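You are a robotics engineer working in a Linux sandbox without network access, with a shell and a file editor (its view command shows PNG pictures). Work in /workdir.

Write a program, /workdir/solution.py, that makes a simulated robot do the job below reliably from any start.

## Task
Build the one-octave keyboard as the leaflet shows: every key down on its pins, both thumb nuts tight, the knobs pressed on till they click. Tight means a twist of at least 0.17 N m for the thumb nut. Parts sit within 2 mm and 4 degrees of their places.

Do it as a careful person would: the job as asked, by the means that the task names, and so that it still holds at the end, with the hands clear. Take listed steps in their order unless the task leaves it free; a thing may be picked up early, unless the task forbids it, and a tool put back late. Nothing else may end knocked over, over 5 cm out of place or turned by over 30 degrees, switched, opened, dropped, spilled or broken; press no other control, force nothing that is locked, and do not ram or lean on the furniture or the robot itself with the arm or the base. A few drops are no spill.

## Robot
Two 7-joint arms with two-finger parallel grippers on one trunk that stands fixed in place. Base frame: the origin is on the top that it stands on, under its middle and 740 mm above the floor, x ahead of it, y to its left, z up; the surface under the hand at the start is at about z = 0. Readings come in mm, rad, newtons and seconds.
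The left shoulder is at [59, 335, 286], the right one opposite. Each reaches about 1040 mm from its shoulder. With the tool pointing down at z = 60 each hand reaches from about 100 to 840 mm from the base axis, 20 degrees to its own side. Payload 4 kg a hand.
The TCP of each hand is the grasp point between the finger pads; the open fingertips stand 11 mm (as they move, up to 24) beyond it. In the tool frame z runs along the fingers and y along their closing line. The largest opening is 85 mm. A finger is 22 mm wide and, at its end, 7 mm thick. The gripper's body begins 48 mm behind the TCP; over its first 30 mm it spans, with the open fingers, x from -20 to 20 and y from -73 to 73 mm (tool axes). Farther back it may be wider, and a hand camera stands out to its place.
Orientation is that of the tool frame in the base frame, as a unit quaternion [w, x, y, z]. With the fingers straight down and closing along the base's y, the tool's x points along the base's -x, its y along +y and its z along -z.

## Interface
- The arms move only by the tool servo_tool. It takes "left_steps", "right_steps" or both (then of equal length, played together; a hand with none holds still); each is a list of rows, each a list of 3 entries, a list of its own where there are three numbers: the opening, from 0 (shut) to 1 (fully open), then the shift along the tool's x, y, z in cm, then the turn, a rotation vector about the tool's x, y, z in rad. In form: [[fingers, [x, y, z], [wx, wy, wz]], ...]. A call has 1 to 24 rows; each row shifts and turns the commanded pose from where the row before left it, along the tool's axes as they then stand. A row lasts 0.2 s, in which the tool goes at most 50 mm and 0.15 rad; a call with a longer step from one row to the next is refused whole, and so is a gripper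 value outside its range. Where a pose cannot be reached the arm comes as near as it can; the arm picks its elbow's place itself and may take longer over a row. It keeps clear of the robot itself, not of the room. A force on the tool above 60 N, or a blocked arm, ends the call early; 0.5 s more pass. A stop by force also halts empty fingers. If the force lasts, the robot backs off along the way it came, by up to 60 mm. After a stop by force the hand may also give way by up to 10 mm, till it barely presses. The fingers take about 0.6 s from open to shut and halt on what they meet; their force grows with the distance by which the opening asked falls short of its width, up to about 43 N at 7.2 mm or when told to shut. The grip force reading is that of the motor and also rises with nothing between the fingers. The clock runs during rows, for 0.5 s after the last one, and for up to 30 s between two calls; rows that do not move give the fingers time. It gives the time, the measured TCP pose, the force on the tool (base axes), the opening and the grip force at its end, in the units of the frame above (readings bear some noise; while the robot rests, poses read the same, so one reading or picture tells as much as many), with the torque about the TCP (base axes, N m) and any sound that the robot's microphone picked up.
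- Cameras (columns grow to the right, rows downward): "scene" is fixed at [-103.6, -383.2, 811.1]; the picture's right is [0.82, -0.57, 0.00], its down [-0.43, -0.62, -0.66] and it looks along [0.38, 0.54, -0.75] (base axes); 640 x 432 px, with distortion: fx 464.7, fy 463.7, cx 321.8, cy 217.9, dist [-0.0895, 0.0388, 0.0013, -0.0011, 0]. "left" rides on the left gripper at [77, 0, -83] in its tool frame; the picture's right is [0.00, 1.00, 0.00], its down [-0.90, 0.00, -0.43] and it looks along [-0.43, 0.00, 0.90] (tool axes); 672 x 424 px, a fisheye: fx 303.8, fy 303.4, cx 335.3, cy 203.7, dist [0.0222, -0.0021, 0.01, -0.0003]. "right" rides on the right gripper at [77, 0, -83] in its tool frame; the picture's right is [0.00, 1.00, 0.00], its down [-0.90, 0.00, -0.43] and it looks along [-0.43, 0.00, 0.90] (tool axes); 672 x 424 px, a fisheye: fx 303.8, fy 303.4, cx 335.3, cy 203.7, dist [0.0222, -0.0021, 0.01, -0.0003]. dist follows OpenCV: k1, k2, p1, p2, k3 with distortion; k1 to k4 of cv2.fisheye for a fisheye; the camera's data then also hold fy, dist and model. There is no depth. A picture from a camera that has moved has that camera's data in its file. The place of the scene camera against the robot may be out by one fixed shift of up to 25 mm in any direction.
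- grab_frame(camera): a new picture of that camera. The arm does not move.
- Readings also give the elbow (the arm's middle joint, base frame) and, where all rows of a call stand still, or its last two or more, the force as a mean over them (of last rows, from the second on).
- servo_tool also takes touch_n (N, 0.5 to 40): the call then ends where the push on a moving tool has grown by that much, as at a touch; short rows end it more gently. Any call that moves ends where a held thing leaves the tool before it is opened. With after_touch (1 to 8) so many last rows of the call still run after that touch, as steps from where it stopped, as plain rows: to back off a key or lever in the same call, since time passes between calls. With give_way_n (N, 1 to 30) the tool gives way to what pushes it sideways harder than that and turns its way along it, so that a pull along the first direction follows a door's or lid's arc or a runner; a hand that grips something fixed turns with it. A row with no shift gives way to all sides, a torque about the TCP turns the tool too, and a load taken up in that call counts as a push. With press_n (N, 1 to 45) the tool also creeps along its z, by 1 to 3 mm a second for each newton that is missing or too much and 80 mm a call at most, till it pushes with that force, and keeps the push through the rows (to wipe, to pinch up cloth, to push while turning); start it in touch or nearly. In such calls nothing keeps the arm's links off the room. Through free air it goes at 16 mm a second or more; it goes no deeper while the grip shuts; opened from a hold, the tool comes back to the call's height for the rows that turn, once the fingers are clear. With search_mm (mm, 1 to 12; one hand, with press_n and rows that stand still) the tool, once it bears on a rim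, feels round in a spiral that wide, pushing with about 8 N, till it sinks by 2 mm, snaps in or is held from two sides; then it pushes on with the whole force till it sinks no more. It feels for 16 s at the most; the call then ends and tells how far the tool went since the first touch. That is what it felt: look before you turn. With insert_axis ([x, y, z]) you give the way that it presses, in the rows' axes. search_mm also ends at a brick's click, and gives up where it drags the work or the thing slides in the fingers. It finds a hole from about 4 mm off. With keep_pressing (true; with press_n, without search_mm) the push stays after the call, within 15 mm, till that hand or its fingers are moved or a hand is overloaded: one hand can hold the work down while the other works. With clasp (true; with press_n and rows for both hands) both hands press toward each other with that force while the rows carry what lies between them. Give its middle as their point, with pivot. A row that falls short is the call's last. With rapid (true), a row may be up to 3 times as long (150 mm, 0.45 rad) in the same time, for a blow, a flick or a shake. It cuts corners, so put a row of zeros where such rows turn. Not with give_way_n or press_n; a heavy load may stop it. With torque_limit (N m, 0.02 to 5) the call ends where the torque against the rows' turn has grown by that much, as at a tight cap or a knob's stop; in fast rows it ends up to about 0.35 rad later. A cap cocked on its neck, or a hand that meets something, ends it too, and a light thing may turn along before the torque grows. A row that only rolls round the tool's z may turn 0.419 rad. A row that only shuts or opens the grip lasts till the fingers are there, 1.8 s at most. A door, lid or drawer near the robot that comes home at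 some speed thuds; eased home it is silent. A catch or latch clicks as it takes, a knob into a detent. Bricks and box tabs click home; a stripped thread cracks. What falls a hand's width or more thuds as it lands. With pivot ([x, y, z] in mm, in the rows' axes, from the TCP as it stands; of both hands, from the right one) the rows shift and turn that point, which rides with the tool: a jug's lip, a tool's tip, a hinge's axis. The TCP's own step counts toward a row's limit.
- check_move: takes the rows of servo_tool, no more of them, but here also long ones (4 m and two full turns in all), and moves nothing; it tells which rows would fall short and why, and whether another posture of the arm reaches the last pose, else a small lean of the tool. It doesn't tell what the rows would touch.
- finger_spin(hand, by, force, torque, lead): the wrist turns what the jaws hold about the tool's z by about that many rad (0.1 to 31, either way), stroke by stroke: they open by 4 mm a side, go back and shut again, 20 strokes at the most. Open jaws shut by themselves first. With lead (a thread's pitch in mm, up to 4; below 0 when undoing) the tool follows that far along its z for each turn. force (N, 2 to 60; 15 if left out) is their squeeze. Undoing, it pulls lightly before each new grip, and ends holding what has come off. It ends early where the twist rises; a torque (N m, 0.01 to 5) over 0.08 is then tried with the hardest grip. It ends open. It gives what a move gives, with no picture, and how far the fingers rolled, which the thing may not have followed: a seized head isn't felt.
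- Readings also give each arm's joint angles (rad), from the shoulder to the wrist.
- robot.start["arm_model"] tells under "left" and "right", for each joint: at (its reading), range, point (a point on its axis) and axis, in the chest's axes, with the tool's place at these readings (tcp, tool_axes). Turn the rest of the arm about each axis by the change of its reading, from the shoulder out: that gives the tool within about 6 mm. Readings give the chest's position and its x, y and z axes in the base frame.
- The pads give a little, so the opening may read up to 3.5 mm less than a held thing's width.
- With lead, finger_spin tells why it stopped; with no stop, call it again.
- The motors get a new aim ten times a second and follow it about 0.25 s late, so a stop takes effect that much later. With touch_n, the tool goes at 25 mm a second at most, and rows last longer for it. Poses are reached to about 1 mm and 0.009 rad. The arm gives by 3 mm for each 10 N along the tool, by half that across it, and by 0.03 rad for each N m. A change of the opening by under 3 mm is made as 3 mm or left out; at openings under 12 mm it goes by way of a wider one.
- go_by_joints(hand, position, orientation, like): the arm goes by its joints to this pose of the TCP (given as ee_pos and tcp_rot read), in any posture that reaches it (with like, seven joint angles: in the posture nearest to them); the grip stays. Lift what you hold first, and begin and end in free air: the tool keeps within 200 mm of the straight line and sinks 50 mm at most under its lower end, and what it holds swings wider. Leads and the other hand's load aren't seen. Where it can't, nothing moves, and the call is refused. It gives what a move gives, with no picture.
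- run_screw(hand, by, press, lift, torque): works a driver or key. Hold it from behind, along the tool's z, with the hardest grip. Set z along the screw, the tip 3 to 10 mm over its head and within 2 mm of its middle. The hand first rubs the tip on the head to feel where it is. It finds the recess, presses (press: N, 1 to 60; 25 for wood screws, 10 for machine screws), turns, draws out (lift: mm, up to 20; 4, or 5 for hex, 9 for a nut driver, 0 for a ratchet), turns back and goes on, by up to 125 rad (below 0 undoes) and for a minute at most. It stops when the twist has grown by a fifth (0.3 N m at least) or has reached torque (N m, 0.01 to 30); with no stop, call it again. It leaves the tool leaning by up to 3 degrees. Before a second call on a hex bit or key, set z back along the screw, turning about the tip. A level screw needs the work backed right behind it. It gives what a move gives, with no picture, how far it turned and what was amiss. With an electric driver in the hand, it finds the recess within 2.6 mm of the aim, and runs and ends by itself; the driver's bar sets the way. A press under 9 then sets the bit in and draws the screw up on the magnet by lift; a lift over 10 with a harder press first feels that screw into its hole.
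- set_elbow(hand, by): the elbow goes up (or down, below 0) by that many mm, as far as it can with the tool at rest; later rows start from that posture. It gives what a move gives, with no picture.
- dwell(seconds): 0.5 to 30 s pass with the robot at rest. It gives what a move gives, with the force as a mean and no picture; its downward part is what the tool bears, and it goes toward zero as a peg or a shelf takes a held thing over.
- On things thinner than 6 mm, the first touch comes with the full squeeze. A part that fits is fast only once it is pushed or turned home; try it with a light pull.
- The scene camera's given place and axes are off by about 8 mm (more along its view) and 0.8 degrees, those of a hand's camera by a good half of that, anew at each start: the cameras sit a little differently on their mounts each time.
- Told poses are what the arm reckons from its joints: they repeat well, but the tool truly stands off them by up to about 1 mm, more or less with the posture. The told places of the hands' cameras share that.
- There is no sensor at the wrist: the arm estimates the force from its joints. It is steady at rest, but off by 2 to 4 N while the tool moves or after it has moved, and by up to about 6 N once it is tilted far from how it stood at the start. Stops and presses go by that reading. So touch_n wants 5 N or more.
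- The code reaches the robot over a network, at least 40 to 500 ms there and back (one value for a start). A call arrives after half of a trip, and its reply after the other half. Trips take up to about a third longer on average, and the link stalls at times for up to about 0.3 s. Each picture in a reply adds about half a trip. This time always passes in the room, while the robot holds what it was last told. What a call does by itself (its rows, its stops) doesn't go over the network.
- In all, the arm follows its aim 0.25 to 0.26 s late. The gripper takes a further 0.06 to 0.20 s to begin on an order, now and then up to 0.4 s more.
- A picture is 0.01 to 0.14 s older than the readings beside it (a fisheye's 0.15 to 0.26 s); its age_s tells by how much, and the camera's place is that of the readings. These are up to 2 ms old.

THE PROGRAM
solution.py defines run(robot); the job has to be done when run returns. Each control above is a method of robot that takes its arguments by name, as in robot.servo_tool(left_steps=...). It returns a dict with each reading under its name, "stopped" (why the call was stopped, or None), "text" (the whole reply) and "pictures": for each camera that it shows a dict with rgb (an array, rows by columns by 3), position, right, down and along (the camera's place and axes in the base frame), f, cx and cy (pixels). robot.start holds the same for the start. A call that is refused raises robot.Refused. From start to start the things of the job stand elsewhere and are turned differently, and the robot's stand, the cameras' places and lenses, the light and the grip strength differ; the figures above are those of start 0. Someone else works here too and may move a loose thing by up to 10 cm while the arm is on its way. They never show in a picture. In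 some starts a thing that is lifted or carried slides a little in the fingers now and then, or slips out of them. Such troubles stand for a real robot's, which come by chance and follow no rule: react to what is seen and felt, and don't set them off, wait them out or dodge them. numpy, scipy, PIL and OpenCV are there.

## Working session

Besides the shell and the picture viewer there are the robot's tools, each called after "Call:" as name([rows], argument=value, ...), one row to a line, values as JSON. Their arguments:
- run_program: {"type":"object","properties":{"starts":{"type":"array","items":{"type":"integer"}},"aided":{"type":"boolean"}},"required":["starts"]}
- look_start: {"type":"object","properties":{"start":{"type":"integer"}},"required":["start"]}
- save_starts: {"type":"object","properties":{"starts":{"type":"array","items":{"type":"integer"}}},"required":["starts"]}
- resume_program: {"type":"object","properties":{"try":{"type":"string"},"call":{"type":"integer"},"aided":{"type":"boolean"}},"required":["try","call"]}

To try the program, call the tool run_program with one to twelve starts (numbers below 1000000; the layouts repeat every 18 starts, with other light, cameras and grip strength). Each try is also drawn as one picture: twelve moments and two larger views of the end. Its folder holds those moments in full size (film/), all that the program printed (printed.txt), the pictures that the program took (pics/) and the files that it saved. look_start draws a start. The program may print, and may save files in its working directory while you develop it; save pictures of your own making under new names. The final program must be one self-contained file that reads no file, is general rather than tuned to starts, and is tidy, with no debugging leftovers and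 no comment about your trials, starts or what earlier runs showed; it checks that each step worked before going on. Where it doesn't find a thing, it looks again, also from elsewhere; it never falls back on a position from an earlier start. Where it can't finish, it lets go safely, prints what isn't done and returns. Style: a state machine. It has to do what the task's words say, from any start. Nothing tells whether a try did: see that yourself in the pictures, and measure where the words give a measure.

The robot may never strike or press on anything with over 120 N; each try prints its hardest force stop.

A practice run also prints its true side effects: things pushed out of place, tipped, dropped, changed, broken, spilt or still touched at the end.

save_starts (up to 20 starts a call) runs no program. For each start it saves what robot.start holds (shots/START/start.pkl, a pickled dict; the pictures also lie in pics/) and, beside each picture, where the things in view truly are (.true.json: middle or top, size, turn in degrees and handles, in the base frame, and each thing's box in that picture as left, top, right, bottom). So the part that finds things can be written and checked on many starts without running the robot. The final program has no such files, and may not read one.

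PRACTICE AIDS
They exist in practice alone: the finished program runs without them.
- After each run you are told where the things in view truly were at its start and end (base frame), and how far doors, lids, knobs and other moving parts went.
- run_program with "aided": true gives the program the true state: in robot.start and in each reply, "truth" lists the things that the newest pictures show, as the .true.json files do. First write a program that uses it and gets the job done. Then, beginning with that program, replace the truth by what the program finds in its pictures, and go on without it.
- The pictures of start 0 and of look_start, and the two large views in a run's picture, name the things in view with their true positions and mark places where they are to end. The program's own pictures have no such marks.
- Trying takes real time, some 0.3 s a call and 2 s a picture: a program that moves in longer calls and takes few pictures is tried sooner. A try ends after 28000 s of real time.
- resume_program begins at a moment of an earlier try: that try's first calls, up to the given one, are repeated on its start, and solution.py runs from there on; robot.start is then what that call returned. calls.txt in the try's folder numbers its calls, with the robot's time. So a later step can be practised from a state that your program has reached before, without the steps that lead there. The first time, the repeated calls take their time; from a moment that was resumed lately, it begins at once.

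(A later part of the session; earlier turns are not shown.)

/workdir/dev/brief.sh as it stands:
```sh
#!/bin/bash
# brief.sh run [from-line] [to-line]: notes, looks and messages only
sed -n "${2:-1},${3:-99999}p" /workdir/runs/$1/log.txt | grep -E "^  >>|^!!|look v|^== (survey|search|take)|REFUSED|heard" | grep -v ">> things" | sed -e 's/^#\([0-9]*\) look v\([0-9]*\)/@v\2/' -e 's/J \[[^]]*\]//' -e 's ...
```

```bash
cd /workdir && cat src/h_job.py | sed -n 290,546p
```

```text
                staged = stagings(grasp, spots, self.room, self.obstacles(thing))
                options += sorted(staged, key=lambda way: way.cost)[:3]
        return options

    def asides(self, grip):
        """Ways to set the part in the fingers down on a free spot."""
        if self.grasp.thing.kind is PANEL_KIND:
            return []
        return self.to_table([replace(self.grasp, grip=grip, seat=None)])

    def cost_after(self, grasp):
        """What the grasp costs together with the next one, from where it sets its thing down."""
        self.things.remove(grasp.thing)
        ways = self.cheapest(Thing(grasp.thing.kind, grasp.rest))
        onward = ways and (self.to_table if ways[0].thing.turns else self.to_seat)(ways)
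        self.things.append(grasp.thing)
        return grasp.cost + min((way.cost for way in onward), default=math.inf)

    def options(self):
        """The ways to go on with this step, best first. A part that has fallen is cleared first."""
        things = self.candidates()
        fallen = [thing for thing in things if thing.turns or thing.propped]
        for group in (fallen, [thing for thing in things if thing not in fallen]):
            ways = [some for thing in group if (some := self.cheapest(thing))]
            yield from sorted((way for some in ways for way in self.to_seat(some)), key=lambda way: way.cost)[:14]
            staged = sorted((way for some in ways for way in self.to_table(some)), key=lambda way: way.cost)
            for batch in (staged[:6], staged[6:12], staged[12:18]):
                costs = {way: self.cost_after(way) for way in batch}
                yield from sorted((way for way in batch if costs[way] < math.inf), key=costs.get)

    def choose(self):
        if not self.candidates():
            return self.survey
        for arm in self.arms:
            if arm.flipped:
                self.park(arm)
        if self.shifts < 4 and not self.step.kind.round and awkwardness(self.ready_arms, self.case, self.stage) > 60:
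            return self.shift_case
        for grasp in self.options():
            arm, thing = grasp.arm, grasp.thing
            self.use(arm)
            take, put = thing.pose @ grasp.take, (grasp.rest or self.case @ grasp.seat) @ grasp.grip
            look, hover = arm.within_reach(take.backed(LOOK_HEIGHT)), put.raised(thing.kind.entry + HOVER_HEIGHT)
            arm.opening = grasp.opening
            self.path = self.route(arm, look, TRAVEL_HEIGHT, but=thing)
            onward = arm.leg(take.raised(45), hover, arm.swing(take), arm.swing(put))
            if self.path and arm.can_follow(self.path + [take, take.raised(45)] + onward + [put]):
                self.grasp = grasp
                note("chosen", self.step.name, grasp)
                return self.approach
        for arm in self.arms:
            self.park(arm)
            arm.straighten()
        return self.setback("out of reach", self.survey)

    def approach(self):
        thing = self.grasp.thing
        self.parked.discard(self.arm)
        if not self.arm.follow(self.path, rest=2):
            self.back_off()
            return self.setback("the way to it was blocked", self.survey)
        if thing.propped:
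            return self.grip
        views, others = [self.arm.look()], self.visible(thing)
        if thing.turns:
            seen = refit(views, thing, others)
        else:
            rivals = identify(views, WHITE_KINDS if thing.kind in WHITE_KINDS else [thing.kind], thing.pose, others)
            seen = max(rivals, key=lambda rival: rival.merit + 0.1 * rival.resembles(thing))
        seen = right_side_up(views, seen)
        note("seen", seen, thing.pose.twist_to(seen.pose))
        if seen.merit < LEAST_MERIT:
            return self.mislay(thing, "no longer where it was")
        same = seen.resembles(thing)
        thing.kind, thing.pose, thing.merit = seen.kind, seen.pose, 1
        return self.grip if same else self.setback("not as it was seen before", self.choose)

    def grip(self):
        arm, grasp = self.arm, self.grasp
        tool = grasp.thing.pose @ grasp.take
        if not (arm.move(tool.backed(20), touch_n=TOUCH) and arm.move(tool.backed(3), touch_n=TOUCH)
                and arm.settle(tool, touch_n=TOUCH)):
            self.back_off()
            grasp.thing.shunned.append(grasp.take)
            return self.setback("something is in the way of the fingers", self.choose)
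        arm.set_opening(0)
        if abs(arm.gap - grasp.width) > 3:
            arm.set_opening(max(grasp.opening, arm.gap + 6))
            self.back_off()
            return self.mislay(grasp.thing, "the fingers did not get it")
        self.things.remove(grasp.thing)
        if arm.gap > grasp.width + 0.6 and norm(grasp.grip.twist_to(grasp.take)[3:]) > 0.1:     # it stays askew
            self.grasp = grasp = (self.asides(grasp.take) + [grasp])[0]
        self.held = self.gripped = grasp.grip.nudged(tool.twist_to(arm.tool) * (1, 0, 1, 0, 1, 0)).inv()
        if grasp.thing.kind is PANEL_KIND:     # its stand stays behind
            self.room = Room(np.maximum(self.room.heights, height_map([(PANEL, grasp.thing.pose.raised(-5))])))
        self.tries, self.home, arm.sounds = 0, False, ""
        return self.carry

    def carry(self):
        arrived = self.bring(self.step.kind.entry + HOVER_HEIGHT)
        if self.lost_grip():
            return self.dropped
        return self.align if arrived else self.setback("could not be brought to its place", self.put_back)

    def set_down(self):
        arm, grasp = self.arm, self.grasp
        if arm.move(self.over_goal(6), touch_n=TOUCH):
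            arm.move(self.over_goal(-0.5), touch_n=6, stride=1.5)
        if self.lost_grip():
            return self.dropped
        arm.set_opening(grasp.width + 9)
        self.things.append(Thing(grasp.thing.kind, grasp.rest))
        self.held = None
        self.back_off()
        return self.setback("set down, to be gripped anew", self.choose)

    def put_back(self):
        for self.grasp in self.asides(self.held.inv()) + [replace(self.grasp, seat=None, rest=self.grasp.thing.pose)]:
            if self.bring(15):
                break
        self.set_down()
        return self.survey if self.setbacks <= MOST_SETBACKS else self.finish

    def dropped(self):
        self.lost, self.held = self.arm.tool @ self.held, None
        self.back_off()
        return self.setback("it slipped from the fingers", self.search)

    # ---- states that fit a part

    def align(self):
        arm, kind = self.arm, self.step.kind
        view = arm.look()
        guess = arm.tool @ self.gripped
        fit = fit_held(view, kind, guess, SLIDE_LEADS[self.tries])
        note("held", guess.twist_to(fit.pose), fit.support, merit([view], kind.shape, fit.pose))
        if fit.support > 0.4:
            self.held = arm.tool.inv() @ fit.pose
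        if self.grasp.rest:
            return self.set_down
        case = fit_shape([view], self.built, self.case, (1.5, 1.5, 0.4, 0.001, 0.001, 0.006), (5, 3, 2, 2),
                         [(kind.shape, fit.pose)])
        note("case", self.case.twist_to(case.pose), case.support, case.count)
        if fit.support <= 0.4 or case.support <= 0.4:
            arm.move(arm.tool)
            return self.dropped if self.lost_grip() else self.setback("cannot be seen over its place", self.put_back)
        self.case = case.pose
        return self.insert

    def insert(self):
        arm, grasp, kind = self.arm, self.grasp, self.step.kind
        free = arm.settle(self.over_goal(kind.entry + 2), touch_n=TOUCH)
        if free and not kind.round:
            free = arm.move(self.over_goal(kind.caught + 4), touch_n=TOUCH)
        if free:
            arm.move(self.over_goal(grasp.release), touch_n=TOUCH, stride=3)
        if kind.round and self.tries and not self.lost_grip() and arm.tool.p[2] > self.over_goal(kind.caught).p[2]:
            arm.feel_for_hole()
        left = arm.tool.p[2] - self.over_goal(0).p[2]
        note("inserted", left, self.over_goal(left).twist_to(arm.tool), arm.force)
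        if self.lost_grip():
            return self.dropped
        if left < kind.caught:
            self.tries = 0
            return self.tighten if kind is NUT_KIND else self.release
        arm.move(self.over_goal(kind.entry + HOVER_HEIGHT), rest=2)
        self.tries += 1
        return self.align if self.tries < len(SLIDE_LEADS) else self.setback("does not go on its pins", self.put_back)

    def release(self):
        self.arm.set_opening(self.grasp.width + (8 if self.step.kind.round else 4.5))
        self.held = None
        return self.press

    def press(self):
        """Presses the part home with the shut fingers, which also feel how high it stands."""
        arm, kind, seat = self.arm, self.step.kind, self.case @ self.grasp.seat
        tool = seat @ pinch(*kind.top, heading(seat.inv() @ arm.tool), -lean(self.grasp.grip)[1], 0)
        arm.move(arm.tool.raised(tool.p[2] + kind.caught + 6 - arm.tool.p[2]), rest=0)
        arm.set_opening(0)
        arm.move(tool.raised(kind.caught))
        for force in (26, 36) if kind is KNOB_KIND else (TOUCH, 18):
            arm.move(tool.raised(-8 - force / 2), touch_n=force, stride=2.5)
            left = arm.tool.p[2] - tool.p[2]
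            note("pressed", force, left, arm.force, arm.sounds)
            arm.move(tool.raised(kind.caught), rest=0)
            self.home = -3 < left < 1.8 and (kind is not KNOB_KIND or "snap" in arm.sounds or (force > 30 and left < 1))
            if self.home:
                break
        return self.check

    def tighten(self):
        """The nut is tight when a fresh try no longer turns it."""
        arm, self.held = self.arm, None
        lowest = (self.case @ self.grasp.seat @ self.grasp.grip).p[2] + 1.5
        for _ in range(7):
            rolled, stopped = arm.spin(NUT_TORQUE)
            if "torque" in stopped and rolled < 3:
                return self.press
            if stopped and "torque" not in stopped:
                break
            if arm.tool.p[2] < lowest - 0.5:
                arm.move(arm.tool.raised(lowest - arm.tool.p[2]))
        return self.check

    def check(self):
        arm, seat = self.arm, self.case @ self.grasp.seat
        arm.move(arm.within_reach(arm.tool.raised((seat @ self.grasp.grip).p[2] + LOOK_HEIGHT - arm.tool.p[2])), rest=0)
        arm.opening = max(self.grasp.opening, 40)
        arm.move(arm.tool, rest=4)
        if self.home and on_seat([arm.look()], self.step.kind, seat, [(self.built, self.case)]):
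            return self.accept
        self.lost = seat
        return self.setback("does not sit right", self.search)

    def accept(self):
        self.built = self.built.joined(self.step.kind.shape, self.step.seat.p)
        self.done.append(self.step)
        self.grasp, self.lost, self.home, self.setbacks, self.retries = None, None, False, 0, 0
        return self.choose if len(self.done) < len(STEPS) else self.inspect

    def inspect(self):
        arm = min(self.ready_arms, key=lambda arm: abs(arm.polar(self.case.p)[0] - 430) + 200 * (arm in self.parked))
        views = self.view_closely(arm, self.case.p, 37)
        if views:
            case = fit_shape(views, self.built, self.case, (2, 2, 1, 0.002, 0.002, 0.01), (5, 3, 2, 2)).pose
            parts = {step: (step.kind.shape, case @ step.seat) for step in STEPS}
            for step in STEPS:
                others = [(CASE, case)] + [part for other, part in parts.items() if other is not step]
                if not on_seat(views, step.kind, case @ step.seat, others):
                    print(f"{step.name}: not clearly seen on its seat at the end")
        return self.finish

    def finish(self):
        if self.held is not None:
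            self.put_back()
        for arm in self.arms:
            self.park(arm)
        if len(self.done) < len(STEPS):
            print("Not done:", ", ".join(step.name for step in STEPS[len(self.done):]))

    def after_trouble(self, state, trouble):
        """The state to go on with after the robot refused a call or a reckoning failed."""
        if state == self.finish or len(self.done) == len(STEPS):
            return None if state == self.finish else self.finish
        return self.setback(repr(trouble), self.survey if self.held is None else self.put_back)


def run(robot):
    job = Job(robot)
    state = job.start
    while state:
        try:
            state = state()
        except (robot.Refused, ValueError, IndexError, cv2.error) as trouble:
            state = job.after_trouble(state, trouble)
```

```bash
cd /workdir && cat src/g_plan.py
```

```text
# ---------------------------------------------------------------- planning

PITCHES = (0, 0.25, -0.25, 0.5, -0.5, 0.75, -0.75)
ROLLS = (0.2, -0.2, 0.36, -0.36)
STEEPEST = 1.1
LOOK_HEIGHT, HOVER_HEIGHT = 55.0, 5.0
MIDDLE_OF_TABLE = vec(300, 0, 0)


def lattice(low, high, spacing):
    axes = [np.linspace(a, b, 1 + math.ceil((b - a) / spacing)) for a, b in zip(low, high)]
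    return np.stack(np.meshgrid(*axes), -1).reshape(-1, 3)


@lru_cache
def hand_points(gap):
    """Points (tool frame) that fill the gripper, its camera and the wrist."""
    spacings = (7, 9, 18, 24) * 2
    parts = [lattice(low + 1, high - 1, spacing) for (low, high), spacing in zip(hand_blocks(gap), spacings)]
    wrist = lattice((-45, -45, -WRIST_LENGTH), (45, 45, -130), 30)
    return np.vstack(parts + [lattice((40, -25, -125), (102, 25, -72), 25), wrist[norm(wrist[:, :2]) < 50]])


def pinch(x, y, low, yaw, pitch, gap):
    """The tool pose that has the fingertips around this spot and no lower than low."""
    tool = hand_pose(0, 0, 0, yaw, pitch)
    corner = tool((11 * np.sign(pitch), 0, tip_reach(gap)))
    spot = tool((8 * np.sign(pitch), 0, tip_reach(gap)))
    return tool.shifted((x - spot[0], y - spot[1], low - corner[2]))


def depth_in(shape, pose, points):
    """How deep each point lies in the shape; negative outside."""
    local = pose.inv()(points)[:, None]
    return np.minimum(local - shape.blocks[:, 0], shape.blocks[:, 1] - local).min(2).max(1)


class Room:
    """What stands on the table: a map of heights for unknown things, and the shapes of the known."""

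    def __init__(self, heights=None):
        self.heights = height_map([]) if heights is None else heights
        self.widened = cv2.dilate(self.heights, disc(24))

    def crowding(self, points, known):
        """Grows with every point that lies in something, and a little with every one that comes near."""
        cost = sum(weight * (ramp(heights - points[:, 2], -2, 15) * (heights > 0)).sum()
                   for heights, weight in ((on_map(self.heights, points), 0.15), (on_map(self.widened, points), 0.03)))
        for shape, pose in known:
            half = np.ptp(shape.blocks, axis=(0, 1)) / 2
            middle = pose(shape.blocks.min(axis=(0, 1)) + half)
            near = (abs(points - middle) < abs(pose.R) @ half + 5).all(1)
            if near.any():
                depth = depth_in(shape, pose, points[near])
                cost += 0.5 * (depth > 0).sum() + 0.05 * ramp(depth, -4, 0).sum()
        return cost

    def free_spots(self, known, near, count=8):
        """Places on the table with much room around them, toward the middle between the arms."""
        room = CELL * cv2.distanceTransform((self.heights + height_map(known) == 0).astype(np.uint8), cv2.DIST_L2, 5)
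        worth = np.minimum(room, 110) - 0.05 * norm(GROUND - near) - 0.15 * norm(GROUND - MIDDLE_OF_TABLE)
        spots = []
        for _ in range(count):
            spots.append(GROUND.reshape(-1, 3)[worth.argmax()])
            worth[norm(GROUND - spots[-1]) < 80] = -math.inf
        return spots


def plan_route(arm, room, known, goal, goal_swing, body, height):
    """The least crowded way up, across and down for a body of points in the tool's frame."""
    start, swings = arm.tool, (arm.winding(), goal_swing)

    def attempt(level, leave, arrive):
        lifted = [arm.within_reach(pose.raised(level - pose.p[2])) if pose.p[2] < level - 3 else pose
                  for pose in (start, goal)]
        aside = [pose if shift is None else arm.within_reach(pose.shifted(shift))
                 for pose, shift in zip(lifted, (leave, arrive))]
        across = arm.path([lifted[0], *aside, lifted[1]], *swings, 1)
        crowding = room.crowding(np.vstack([pose(body) for pose in across]) - (0, 0, 12), known)
        path = (arm.path([start, lifted[0]], swings[0], swings[0], 0) + across
                + arm.path([lifted[1], goal], swings[1], swings[1], 0))
        return crowding + 0.03 * len(path) + 0.004 * (level - height), crowding, (level, leave, arrive), path
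    shifts = [reach * vec(math.cos(a), math.sin(a), 0) for reach in (70, 150) for a in (2.2, math.pi, -2.2)]
    best = attempt(height, None, None)
    for which, choices in ((0, height + vec(20, 40, 70, 110)), (1, shifts), (2, shifts), (0, height + vec(0, 20, 40, 70))):
        if best[1] > 0.05:
            tries = [attempt(*best[2][:which], choice, *best[2][which + 1:]) for choice in choices]
            best = min([best] + tries, key=lambda option: option[0])
    return best[3]


def strain(arm, tool):
    """How near a pose comes to the arm's limits; infinite beyond them."""
    span, swing = arm.span(tool), arm.swing(tool)
    to_other = min(norm((point - arm.shoulder * (1, -1, 1))[:2]) for point in (tool.p, tool.backed(WRIST_LENGTH).p))
    if not (NEAREST < span < FARTHEST and -0.05 < swing < 5.85) or arm.polar(tool.p)[0] < 115 or to_other < 155:
        return math.inf
    return (ramp(span, NEAREST + 25, NEAREST) + ramp(span, FARTHEST - 30, FARTHEST) + 3 * ramp(to_other, 200, 155)
            + 1.5 * ramp(abs(swing - 2.9), 2.5, 2.95) + 5 * ramp(arm.bend(tool), 0.2, -0.1))


def pointing_down(tool, gap):
    """Whether the hand is not too far tilted, and clear of the table."""
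    return (tool.R[2, 2] < -math.cos(STEEPEST) and abs(tool.R[2, 1]) < 0.5
            and tool(hand_points(gap))[:, 2].min() > 1.2)


@dataclass(eq=False)
class Grasp:
    """One way to take a thing to its seat, or to another place on the table."""
    arm: Arm
    thing: Thing
    grip: Pose          # the tool in the thing's frame while it is held
    take: Pose          # the same before the fingers have closed and set the thing straight
    lying: Pose         # how the thing can be set down from this grip
    width: float
    opening: float
    cost: float
    seat: Pose = None       # in the case's frame
    release: float = 0.0    # how high over the seat the fingers have to let go
    rest: Pose = None       # on the table


def grips_from_above(kind):
    """Grips of an upright part, each with its width, its cost and the way that it sets the part down."""
    yaws = np.arange(12) * math.pi / 6 if kind.round else vec(0, math.pi) + (1 - kind.across) * math.pi / 2
    for (rank, (x, y, low, width)), yaw, pitch in product(enumerate(kind.holds), yaws, PITCHES):
        cost = 0.3 * rank + (30 if kind is PANEL_KIND else 4) * abs(pitch)
        yield pinch(x, y, low, yaw, pitch, width), width, cost, Pose()


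def grips_to_turn(thing):
    """The same for a part that lies wrong. The fingers go as deep as the table lets them before and after the turn."""
    kind, up = thing.kind, thing.pose.R[2]
    spins = math.atan2(up[1], up[0]) + np.arange(12) * math.pi / 6 if kind.round else (0,)
    rests = [(rest, turns) for rest, turns in zip(RESTS, kind.turns) if turns < thing.turns + 0.6 * thing.propped]
    for (rank, (axis, spot, width)), (rest, turns), spin in product(enumerate(kind.pinches), rests, spins):
        frame = rot((0, 0, spin))
        rest = rest @ frame.T
        if abs(frame[:, axis] @ rest[2]) > 0.1 or abs(frame[:, axis] @ up) > (0.25 if kind.round else 0.5):
            continue
        lying = Pose(Z * kind.drop(rest @ frame) - rest @ kind.middle * (1, 1, 0), rest)
        for way, pitch in product((-1, 1), np.arange(-4, 5) * math.pi / 12):
            closing = way * frame[:, axis]
            along = -rot(pitch * closing) @ rest[2]
            side, tip = np.cross(closing, along), spot + 7 * along
            for pose in (thing.pose, lying):
                upward = unit(pose.R[2] - closing * (closing @ pose.R[2]))
                tip = tip + upward * max(0, 2.2 + 11 * abs(side @ upward) + (width / 2 + 8) * abs(closing @ pose.R[2])
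                                         - pose(tip)[2])
            grip = Pose(tip - tip_reach(width) * along, np.c_[side, closing, along])
            depth, slant = (tip - spot) @ along, 1 + max(along @ up, along @ rest[2])
            if depth > -4 and depth_in(kind.shape, Pose(), grip(hand_points(width + 1))).max() < 0:
                yield grip, width, 0.05 * rank + 0.2 * (7 - depth) + 3 * slant + 4 * turns, lying


def grasps(arm, thing, room, known):
    """The ways in which the arm can take the thing. Beside something tall, the hand leans away from it."""
    kind, upright = thing.kind, thing.turns == 0
    known = known if upright else known + [(kind.shape, thing.pose)]

    def grasp(grip, width, cost, lying, roll):
        if upright:
            grip = grip.raised(np.clip(1.5 - (thing.pose @ grip)(hand_points(width))[:, 2].min(), 0, 3))
        tip = Pose(grip((0, 0, tip_reach(width) - 3)))
        take = tip @ Pose(R=rot(roll * unit(np.cross(Z, grip.R[:, 1])))) @ tip.inv() @ grip
        tool = thing.pose @ take
        cost += 5 * abs(roll) + strain(arm, tool)
        cost += 8 * sum(norm(take.twist_to(other) * (1, 1, 1, 40, 40, 40)) < 6 for other in thing.shunned)
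        if cost < math.inf and pointing_down(tool, width):
            gaps = [(min(width + spare + round(10 * abs(roll)), FULL_OPENING), toll) for spare, toll in ((14, 0), (8, 0.4))]
            crowding, opening = min((room.crowding(tool(hand_points(gap)), known) + toll, gap) for gap, toll in gaps)
            return Grasp(arm, thing, grip, take, lying, width, opening, cost + crowding * (1 + len(thing.shunned)))
    grips = list(grips_from_above(kind) if upright else grips_to_turn(thing))
    ways = [way for grip in grips if (way := grasp(*grip, 0))]
    if upright and kind.across == 0 and min((way.cost for way in ways), default=9) > 1.5:
        ways += [way for grip in grips for roll in ROLLS if (way := grasp(*grip, roll))]
    return ways


def seatings(grasp, seat, built, case, room, known):
    """The grasp with each way to set its thing on the seat (case frame)."""
    arm, kind = grasp.arm, grasp.thing.kind
    if grasp.thing.turns or (kind is NUT_KIND and norm(lean(grasp.grip)) > 0.01):
        return
    for turn in np.arange(8) * math.pi / 4 if kind.round else (0,):
        turned = seat @ Pose.flat(0, 0, 0, turn)
        tool = case @ turned @ grasp.grip
        cost = strain(arm, tool) + 0.1 * abs(arm.swing(tool) - arm.swing(grasp.thing.pose @ grasp.grip))
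        if cost < math.inf:
            points = tool(hand_points(grasp.width + 4))
            low = points[points[:, 2] < 75]
            clear = [lift for lift in np.arange(0, kind.caught - 1, 1.0)
                     if max(depth_in(shape, case, low + (0, 0, lift)).max() for shape in (built, PINS)) < 0.3]
            if clear:
                cost += 0.05 * clear[0] + room.crowding(points + (0, 0, clear[0]), known)
                yield replace(grasp, seat=turned, release=clear[0], cost=grasp.cost + cost)


def stagings(grasp, spots, room, known):
    """The grasp with each way to set its thing down on a free spot."""
    arm, thing = grasp.arm, grasp.thing
    body = cargo_points(thing.kind, grasp.grip.inv(), grasp.opening)
    if pointing_down(grasp.lying @ grasp.grip, grasp.width):
        for spot, yaw in product(spots, np.arange(8) * math.pi / 4):
            goal = Pose.flat(*spot, yaw) @ grasp.lying
            tool = goal @ grasp.grip
            cost = strain(arm, tool) + 0.1 * abs(arm.swing(tool) - arm.swing(thing.pose @ grasp.grip))
            if cost < math.inf:
                cost += 0.002 * norm(goal.p - thing.pose.p) + room.crowding(tool(body), known)
                yield replace(grasp, rest=goal, cost=grasp.cost + cost)


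def awkwardness(arms, case, steps):
    """How hard it is for the arms to reach these seats of a case that stands so."""
    def toil(step):
        least = 100
        for grip, _, cost, _ in sorted(grips_from_above(step.kind), key=lambda grip: grip[2]):
            if cost < least and (cost == 0 or step.kind is not NUT_KIND):
                least = min(least, *(cost + strain(arm, case @ step.seat @ grip) for arm in arms))
        return least
    return sum(map(toil, steps))


def better_place(arms, case, steps, room, known):
    """Where the case had best be slid to, over free table and no farther than these steps need."""
    body = lattice((-117, -92, 3), (117, 92, 23), 10)

    def cost(goal):
        way, far = case.twist_to(goal), norm(goal.p - case.p)
        swept = np.vstack([case.nudged(way * share)(body) for share in np.linspace(1, 0, 1 + int(far / 50), False)])
        return awkwardness(arms, goal, steps) + 3 * room.crowding(swept, known) + 0.03 * far + 5 * abs(way[5])
    moves = product((25, 45, 80, 115, 150), np.arange(12) * math.pi / 6, (0, 0.2, -0.2))
    return min((case @ Pose.flat(far * math.cos(angle), far * math.sin(angle), 0, turn) for far, angle, turn in moves), key=cost)


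def cargo_points(kind, held, gap):
    """The hand with what it holds."""
    return np.vstack([hand_points(gap)] + [held(lattice(low, high, 12)) for low, high in kind.shape.blocks])
```

```bash
cd /workdir && cat src/e_arm.py src/a_geom.py
```

```text
# ---------------------------------------------------------------- arms

FINGERS_DOWN = np.diag([-1.0, 1.0, -1.0])
FULL_OPENING = 85.0
UPPER_ARM, FOREARM, WRIST_LENGTH = 420.0, 314.0, 309.5
NEAREST, FARTHEST = 250.0, 725.0    # how near and far from its shoulder a wrist can be


def hand_pose(x, y, z, yaw=0.0, pitch=0.0):
    """Fingers down with the camera looking toward yaw; pitch swings the fingers that way."""
    return Pose((x, y, z), rot((0, 0, yaw)) @ rot((0, -pitch, 0)) @ FINGERS_DOWN)


def heading(tool):
    return math.atan2(-tool.R[0, 1], tool.R[1, 1])


def lean(tool):
    return rotvec(rot((0, 0, -heading(tool))) @ tool.R @ FINGERS_DOWN)


def efforts(path):
    """How many rows each step of a path needs."""
    steps = np.array([a.twist_to(b) for a, b in zip(path, path[1:])])
    return np.maximum(norm(steps[:, :3]) / 45, norm(steps[:, 3:]) / 0.138)


class Arm:
    """One arm with its gripper and camera. Every move is reckoned from the measured pose."""

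    def __init__(self, robot, side):
        self.robot, self.side = robot, side
        self.sign = 1 if side == "left" else -1
        self.shoulder = vec(60, 330 * self.sign, 286)
        self.mount, self.calibrated = CAMERA_MOUNT, False
        self.opening = FULL_OPENING
        self.sounds = ""
        self.read(robot.start)

    def read(self, reply):
        w, x, y, z = reply[self.side + "_tcp_rot"]
        self.tool = Pose(reply[self.side + "_ee_pos"], Rotation.from_quat((x, y, z, w)).as_matrix())
        self.gap = reply[self.side + "_finger_gap"]
        self.force = np.array(reply[self.side + "_contact_force"])
        self.joints, self.elbow = reply[self.side + "_joint angles"], vec(*reply[self.side + "_elbow"])
        self.sounds += " ".join(line for line in reply["text"].split("\n") if line.startswith("heard"))

    def polar(self, point):
        x, y = point[:2] - self.shoulder[:2]
        return math.hypot(x, y), math.atan2(y, x)

    def span(self, tool):
        return norm(tool((0, 0, -WRIST_LENGTH)) - self.shoulder)

    def bend(self, tool):
        """The angle from the forearm down to the fingers. The wrist flips over if it passes zero."""
        out, span = unit(np.r_[tool.p[:2] - self.shoulder[:2], 0]), self.span(tool)
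        wrist = tool((0, 0, -WRIST_LENGTH)) - self.shoulder
        fold = math.acos(np.clip((span ** 2 + FOREARM ** 2 - UPPER_ARM ** 2) / (2 * span * FOREARM), -1, 1))
        return math.atan2(wrist[2], wrist @ out) - fold - math.atan2(tool.R[2, 2], tool.R[:, 2] @ out)

    @property
    def flipped(self):
        return self.joints[5] < -0.1 or abs(self.joints[4]) > 1.6

    def swing(self, tool, near=2.9):
        """How far the wrist is wound from looking straight away from the shoulder; it can go about one turn."""
        return near + wrap(self.sign * (heading(tool) - self.polar(tool.p)[1]) - near)

    def winding(self):
        return self.swing(self.tool, math.pi - 0.15 - self.joints[6] - self.joints[4] * math.cos(self.joints[5]))

    def within_reach(self, tool, nearest=NEAREST + 6, farthest=FARTHEST - 6):
        """The pose, shifted away from the shoulder or toward it as far as the arm needs."""
        out = unit(np.r_[tool.p[:2] - self.shoulder[:2], 0])
        wrist = tool((0, 0, -WRIST_LENGTH)) - self.shoulder
        span = min(max(norm(wrist), nearest), farthest)
        along = wrist @ out
        if span == norm(wrist) or along ** 2 + span ** 2 < wrist @ wrist:
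            return tool
        return tool.shifted(out * (math.sqrt(along ** 2 + span ** 2 - wrist @ wrist) - along))

    def leg(self, start, goal, swing, goal_swing):
        """Poses a row apart along the straight way, bent where it would pass too near the shoulder."""
        (r0, a0), (r1, a1) = self.polar(start.p), self.polar(goal.p)
        leans, spans = (lean(start), lean(goal)), (self.span(start), self.span(goal))
        arc = max(min(abs(a1 - a0), 3.0), 1e-6)

        def at(t):
            inverse = (math.sin((1 - t) * arc) / r0 + math.sin(t * arc) / r1) / math.sin(arc)
            radius, azimuth = max(1 / inverse, min(r0, r1, 200) - 1), a0 + (a1 - a0) * t
            yaw = azimuth + self.sign * (swing + (goal_swing - swing) * t)
            place = self.shoulder[:2] + radius * vec(math.cos(azimuth), math.sin(azimuth))
            pose = Pose((*place, start.p[2] + (goal.p[2] - start.p[2]) * t),
                        rot((0, 0, yaw)) @ rot(leans[0] + (leans[1] - leans[0]) * t) @ FINGERS_DOWN)
            return self.within_reach(pose, min(NEAREST + 6, *spans) - 0.5, max(FARTHEST - 6, *spans) + 0.5)
        times = np.linspace(0, 1, 5 + int(norm(goal.p - start.p) / 15 + abs(goal_swing - swing) * 10))
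        effort = np.r_[0, np.cumsum(efforts([at(t) for t in times]) + 1e-6)]
        marks = np.linspace(0, effort[-1], math.ceil(effort[-1]) + 1)[1:-1]
        return [at(t) for t in np.interp(marks, effort, times)] + [goal]

    def path(self, stops, swing, goal_swing, turn_at):
        """Poses from stop to stop; the wrist winds to its new swing after the stop with that number."""
        swings = [self.swing(pose, swing if i <= turn_at else goal_swing) for i, pose in enumerate(stops)]
        return [pose for i in range(len(stops) - 1) if stops[i] is not stops[i + 1]
                for pose in self.leg(stops[i], stops[i + 1], swings[i], swings[i + 1])]

    def rows(self, path):
        steps = [a.twist_to(b) for a, b in zip([self.tool] + path, path)]
        return [[self.opening / FULL_OPENING, (step[:3] / 10).tolist(), step[3:].tolist()] for step in steps]

    def can_follow(self, path):
        """Asks the robot whether the whole path is in reach."""
        path = [self.tool] + path
        while len(path) > 25:
            bends = [norm(a.p + c.p - 2 * b.p) + norm(a.p - c.p) / 8 + 30 * norm(a.twist_to(c)[3:])
                     for a, b, c in zip(path, path[1:], path[2:])]
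            del path[1 + int(np.argmin(bends))]
        try:
            return "short" not in self.robot.check_move(**{self.side + "_steps": self.rows(path[1:])})["text"]
        except self.robot.Refused:
            return False

    def follow(self, path, rest=0, stride=49.5, **options):
        """True if the path was run to its end."""
        fine = []
        for start, goal in zip([self.tool] + path, path):
            step = start.twist_to(goal)
            count = math.ceil(max(norm(step[:3]) / stride, norm(step[3:]) / 0.149, 1e-9))
            fine += [start.nudged(step * k / count) for k in range(1, count + 1)]
        rows = self.rows(fine + fine[-1:] * rest)
        for first in range(0, len(rows), 24):
            reply = self.robot.servo_tool(**{self.side + "_steps": rows[first:first + 24]}, **options)
            self.read(reply)
            if reply["stopped"] or "out of reach" in reply["text"]:
                return False
        return True

    def move(self, goal, rest=1, **options):
        """A short, straight move."""
        return self.follow([goal], rest, **options)

    def settle(self, goal, **options):
        """The same, made good if the arm ends beside its aim."""
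        for _ in range(3):
            if not self.move(goal, **options):
                return False
            miss = goal.twist_to(self.tool)
            if norm((self.tool.p - goal.p)[:2]) < 0.35 and abs(miss[2]) < 0.8 and norm(miss[3:]) < 0.005:
                break
        return True

    def set_opening(self, opening):
        self.opening = min(max(float(opening), 0.0), FULL_OPENING)
        self.move(self.tool, rest=0)

    def feel_for_hole(self):
        """Lets what is held feel its way round on the rim that it stands on."""
        self.read(self.robot.servo_tool(**{self.side + "_steps": self.rows([self.tool] * 3)}, press_n=8, search_mm=3.5,
                                        insert_axis=(-self.tool.R[2]).tolist()))

    def spin(self, torque):
        """Screws on what is between the fingers. Tells how far they rolled, and why they stopped if they did."""
        reply = self.robot.finger_spin(hand=self.side, by=20, force=15, torque=torque, lead=THREAD_PITCH)
        self.read(reply)
        self.opening = self.gap
        told = dict(re.findall(r"^([a-z ]+): (.*)$", reply["text"], re.MULTILINE))
        return float(told.get("fingers rolled", 0)), told.get("stopped", "")

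    def look(self):
        picture = self.robot.grab_frame(camera=self.side)["pictures"][self.side]
        return View(picture, self.tool, self.mount, self.gap)

    def straighten(self):
        """Brings the joints back to their usual posture; the hand ends where it was.

        A flipped wrist is first stretched in line with the forearm, where it can roll back on the spot.
        """
        home, way = self.tool, []
        x, y, z, w = Rotation.from_matrix(home.R).as_quat()
        like = [-self.sign * self.polar(home.p)[1], 0.2, 0, 1.8, 0, 1.2, 2.9 - self.swing(home)]
        if self.flipped:
            wrist = Pose(home((0, 0, -WRIST_LENGTH)))
            forearm = unit(wrist.p - self.elbow)
            turn = unit(np.cross(home.R[:, 2], forearm)) * (math.acos(home.R[:, 2] @ forearm) - 0.2)
            way = [wrist @ Pose(R=rot(share * turn)) @ wrist.inv() @ home for share in np.linspace(0, 1, 14)]
            self.follow(way[1:])
        try:
            self.read(self.robot.go_by_joints(hand=self.side, position=home.p.tolist(), orientation=[w, x, y, z], like=like))
        except self.robot.Refused:
            if way:
                self.follow(way[-2::-1])

    def facing(self, radius, azimuth, z, swing, pitch=0.0):
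        """A pose given from the shoulder; the azimuth counts toward the arm's own side."""
        x, y = self.shoulder[:2] + radius * vec(math.cos(azimuth), math.sin(self.sign * azimuth))
        return hand_pose(x, y, z, self.sign * (azimuth + swing), pitch)
import math
import re
from dataclasses import dataclass, field, replace
from functools import cached_property, lru_cache
from itertools import product

import cv2
import numpy as np
from scipy.spatial.transform import Rotation

# ---------------------------------------------------------------- poses


def vec(*values):
    return np.array(values, float)


def rot(vector):
    return cv2.Rodrigues(np.asarray(vector, float))[0]


def rotvec(matrix):
    return Rotation.from_matrix(matrix).as_rotvec()


def wrap(angle):
    return (angle + math.pi) % (2 * math.pi) - math.pi


def norm(v):
    return np.linalg.norm(v, axis=-1)


def unit(v):
    return v / np.maximum(norm(v), 1e-12)[..., None]


class Pose:
    """A rigid placement: rotation R and position p (mm)."""

    def __init__(self, p=(0, 0, 0), R=None):
        self.p = np.array(p, float)
        self.R = np.eye(3) if R is None else np.array(R, float)

    @staticmethod
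    def flat(x, y, z=0.0, yaw=0.0):
        return Pose((x, y, z), rot((0, 0, yaw)))

    def __matmul__(self, other):
        return Pose(self(other.p), self.R @ other.R)

    def __call__(self, points):
        return np.asarray(points, float) @ self.R.T + self.p

    def inv(self):
        return Pose(-self.R.T @ self.p, self.R.T)

    def nudged(self, twist):
        """Shifted and turned along its own axes."""
        return self @ Pose(twist[:3], rot(twist[3:]))

    def twist_to(self, other):
        step = self.inv() @ other
        return np.r_[step.p, rotvec(step.R)]

    def shifted(self, by):
        return Pose(self.p + by, self.R)

    def raised(self, by):
        return self.shifted((0, 0, by))

    def backed(self, by):
        """Drawn back along its own z."""
        return self.shifted(-by * self.R[:, 2])

    @property
    def yaw(self):
        return math.atan2(self.R[1, 0] - self.R[0, 1], self.R[0, 0] + self.R[1, 1])

    @property
    def tilt(self):
        return math.acos(min(1.0, max(-1.0, self.R[2, 2])))
```

```bash
cd /workdir && grep -n "set down" runs/015_start3/log.txt | head -3; W=220 dev/brief.sh 015_start3 | sed -n 1,200p | grep -n -E "chosen|!!|seen" | tail -42 | cut -c1-260
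```

```text
220:!! white key F: set down, to be gripped anew
245:!! white key F: set down, to be gripped anew
270:!! white key F: set down, to be gripped anew
5: >> chosen white key C right <white key0 [ 322.82 -124.64 0.55] yaw -93.8 up [0. 0. 1.] m0.77> grip [-3. 15. 33.] lean [0. 0.] open 31 rel 0 cost 0.59
6:@v016  >> seen <white key0 [ 322.68 -125.18 0.53] yaw -93.8 up [0. 0. 1.] m0.80> [ 0.55 -0.1 -0.02 0.51 -0.01 -0.21]
12: >> chosen white key D right <white key1 [300.2 -12.63 -0. ] yaw -89.4 up [0. 0. 1.] m0.84> grip [ 0. 15. 33.] lean [0. 0.] open 25 rel 2 cost 0.22
13:@v019  >> seen <white key1 [299.63 -12.27 0.33] yaw -89.4 up [0. 0. 1.] m0.75> [-0.37 -0.57 0.33 -0.06 -0.09 -0.1 ]
19: >> chosen white key E right <white key2 [ 323.71 -204.26 -0.39] yaw -66.7 up [-0. 0. 1.] m0.71> grip [ 3. 15. 33.] lean [-0. 0.] open 31 rel 2 cost 0.14
20:@v022  >> seen <white key2 [ 322.74 -203.94 0.34] yaw -66.9 up [-0. -0. 1.] m0.78> [-0.68 -0.76 0.73 -0.31 -0. -2.74]
26: >> chosen white key F right <white key0 [ 134.09 -219.05 1.33] yaw -110.2 up [-0. -0. 1.] m0.72> grip [-3. 15. 33.] lean [ 0.36 -0. ] open 35 rel 7 cost 3.08
27:@v025  >> seen <white key0 [ 133.18 -219.75 0.43] yaw -110.1 up [-0. -0. 1.] m0.71> [ 0.97 -0.61 -0.91 0.14 0.14 2.75]
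29:!! white key F: set down, to be gripped anew
30: >> chosen white key F right <white key0 [ 90. -174. 0.] yaw -90.0 up [0. 0. 1.] m1.00> grip [-3. 15. 33.] lean [0.36 0. ] open 35 rel 7 cost 2.32
31:@v027  >> seen <white key0 [ 89.52 -174.02 -0.23] yaw -90.3 up [-0. -0. 1.] m0.71> [ 0.02 -0.48 -0.23 -0.29 0.01 -5.47]
33:!! white key F: set down, to be gripped anew
34: >> chosen white key F right <white key0 [ 90. -174. 0.] yaw -90.0 up [0. 0. 1.] m1.00> grip [-3. 15. 33.] lean [0.36 0. ] open 35 rel 7 cost 2.32
35:@v029  >> seen <white key0 [ 89.87 -173.83 -0.24] yaw -90.3 up [-0. -0. 1.] m0.69> [-0.17 -0.13 -0.24 -0.33 0.2 -5.1 ]
37:!! white key F: set down, to be gripped anew
38: >> chosen white key F right <white key0 [ 90. -174. 0.] yaw -90.0 up [0. 0. 1.] m1.00> grip [-3. 15. 33.] lean [0.36 0. ] open 35 rel 7 cost 2.32
39:@v031  >> seen <white key0 [ 89.85 -173.65 -0.24] yaw -90.0 up [-0. -0. 1.] m0.68> [-0.35 -0.15 -0.24 -0.31 0.07 -0.38]
41:!! white key F: set down, to be gripped anew
42: >> chosen white key F right <white key0 [ 90. -174. 0.] yaw -90.0 up [0. 0. 1.] m1.00> grip [-3. 15. 33.] lean [0.36 0. ] open 35 rel 7 cost 2.32
43:@v033  >> seen <white key0 [ 90.87 -174.07 -0.16] yaw -90.0 up [-0. -0. 1.] m0.70> [ 0.07 0.87 -0.16 -0.84 0.08 0.15]
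45:!! white key F: set down, to be gripped anew
46: >> chosen white key F right <white key0 [ 90. -174. 0.] yaw -90.0 up [0. 0. 1.] m1.00> grip [-3. 15. 33.] lean [0.36 0. ] open 35 rel 7 cost 2.32
47:@v035  >> seen <white key0 [ 90.13 -173.06 -0.3 ] yaw -90.5 up [-0. -0. 1.] m0.68> [-0.94 0.13 -0.3 -0.31 0.03 -8.37]
49:!! white key F: set down, to be gripped anew
50: >> chosen white key F right <white key0 [ 90. -174. 0.] yaw -90.0 up [0. 0. 1.] m1.00> grip [-3. 15. 33.] lean [0.36 0. ] open 35 rel 7 cost 2.32
51:@v037  >> seen <white key0 [ 90.36 -173.64 -0.33] yaw -90.4 up [-0. -0. 1.] m0.70> [-0.36 0.36 -0.33 -0.63 0.12 -7.31]
53:!! white key F: set down, to be gripped anew
54: >> chosen white key F right <white key0 [ 90. -174. 0.] yaw -90.0 up [0. 0. 1.] m1.00> grip [-3. 15. 33.] lean [0.36 0. ] open 35 rel 7 cost 2.32
55:@v039  >> seen <white key0 [ 90.56 -173.58 -0.21] yaw -90.6 up [-0. -0. 1.] m0.71> [ -0.42 0.56 -0.21 -0.37 0.17 -10.84]
57:!! white key F: set down, to be gripped anew
58: >> chosen white key F right <white key0 [ 90. -174. 0.] yaw -90.0 up [0. 0. 1.] m1.00> grip [-3. 15. 33.] lean [0.36 0. ] open 35 rel 7 cost 2.32
59:@v041  >> seen <white key0 [ 90.05 -173.85 -0.27] yaw -90.6 up [-0. -0. 1.] m0.65> [-0.15 0.05 -0.27 -0.62 0.08 -9.61]
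61:!! white key F: set down, to be gripped anew
62: >> chosen white key F right <white key0 [ 90. -174. 0.] yaw -90.0 up [0. 0. 1.] m1.00> grip [-3. 15. 33.] lean [0.36 0. ] open 35 rel 7 cost 2.32
63:@v043  >> seen <white key0 [ 89.33 -173.51 -0.21] yaw -89.7 up [-0. -0. 1.] m0.65> [-0.49 -0.67 -0.21 -0.29 0.04 5.1 ]
65:!! white key F: set down, to be gripped anew
66: >> chosen white key F right <white key0 [ 90. -174. 0.] yaw -90.0 up [0. 0. 1.] m1.00> grip [-3. 15. 33.] lean [0.36 0. ] open 35 rel 7 cost 2.32
67:@v045  >> seen <white key0 [ 89.23 -173.17 -0.28] yaw -90.2 up [-0. -0. 1.] m0.70> [-0.83 -0.77 -0.28 -0.21 0.16 -4.24]
69:!! white key F: set down, to be gripped anew
70:!! Not done: white key F, white key G, white key A, white key B, white key C', black key C#, black key D#, black key F#, black key G#, black key A#, panel, left thumb nut, right thumb nut, pitch knob, tone knob, level kn
```

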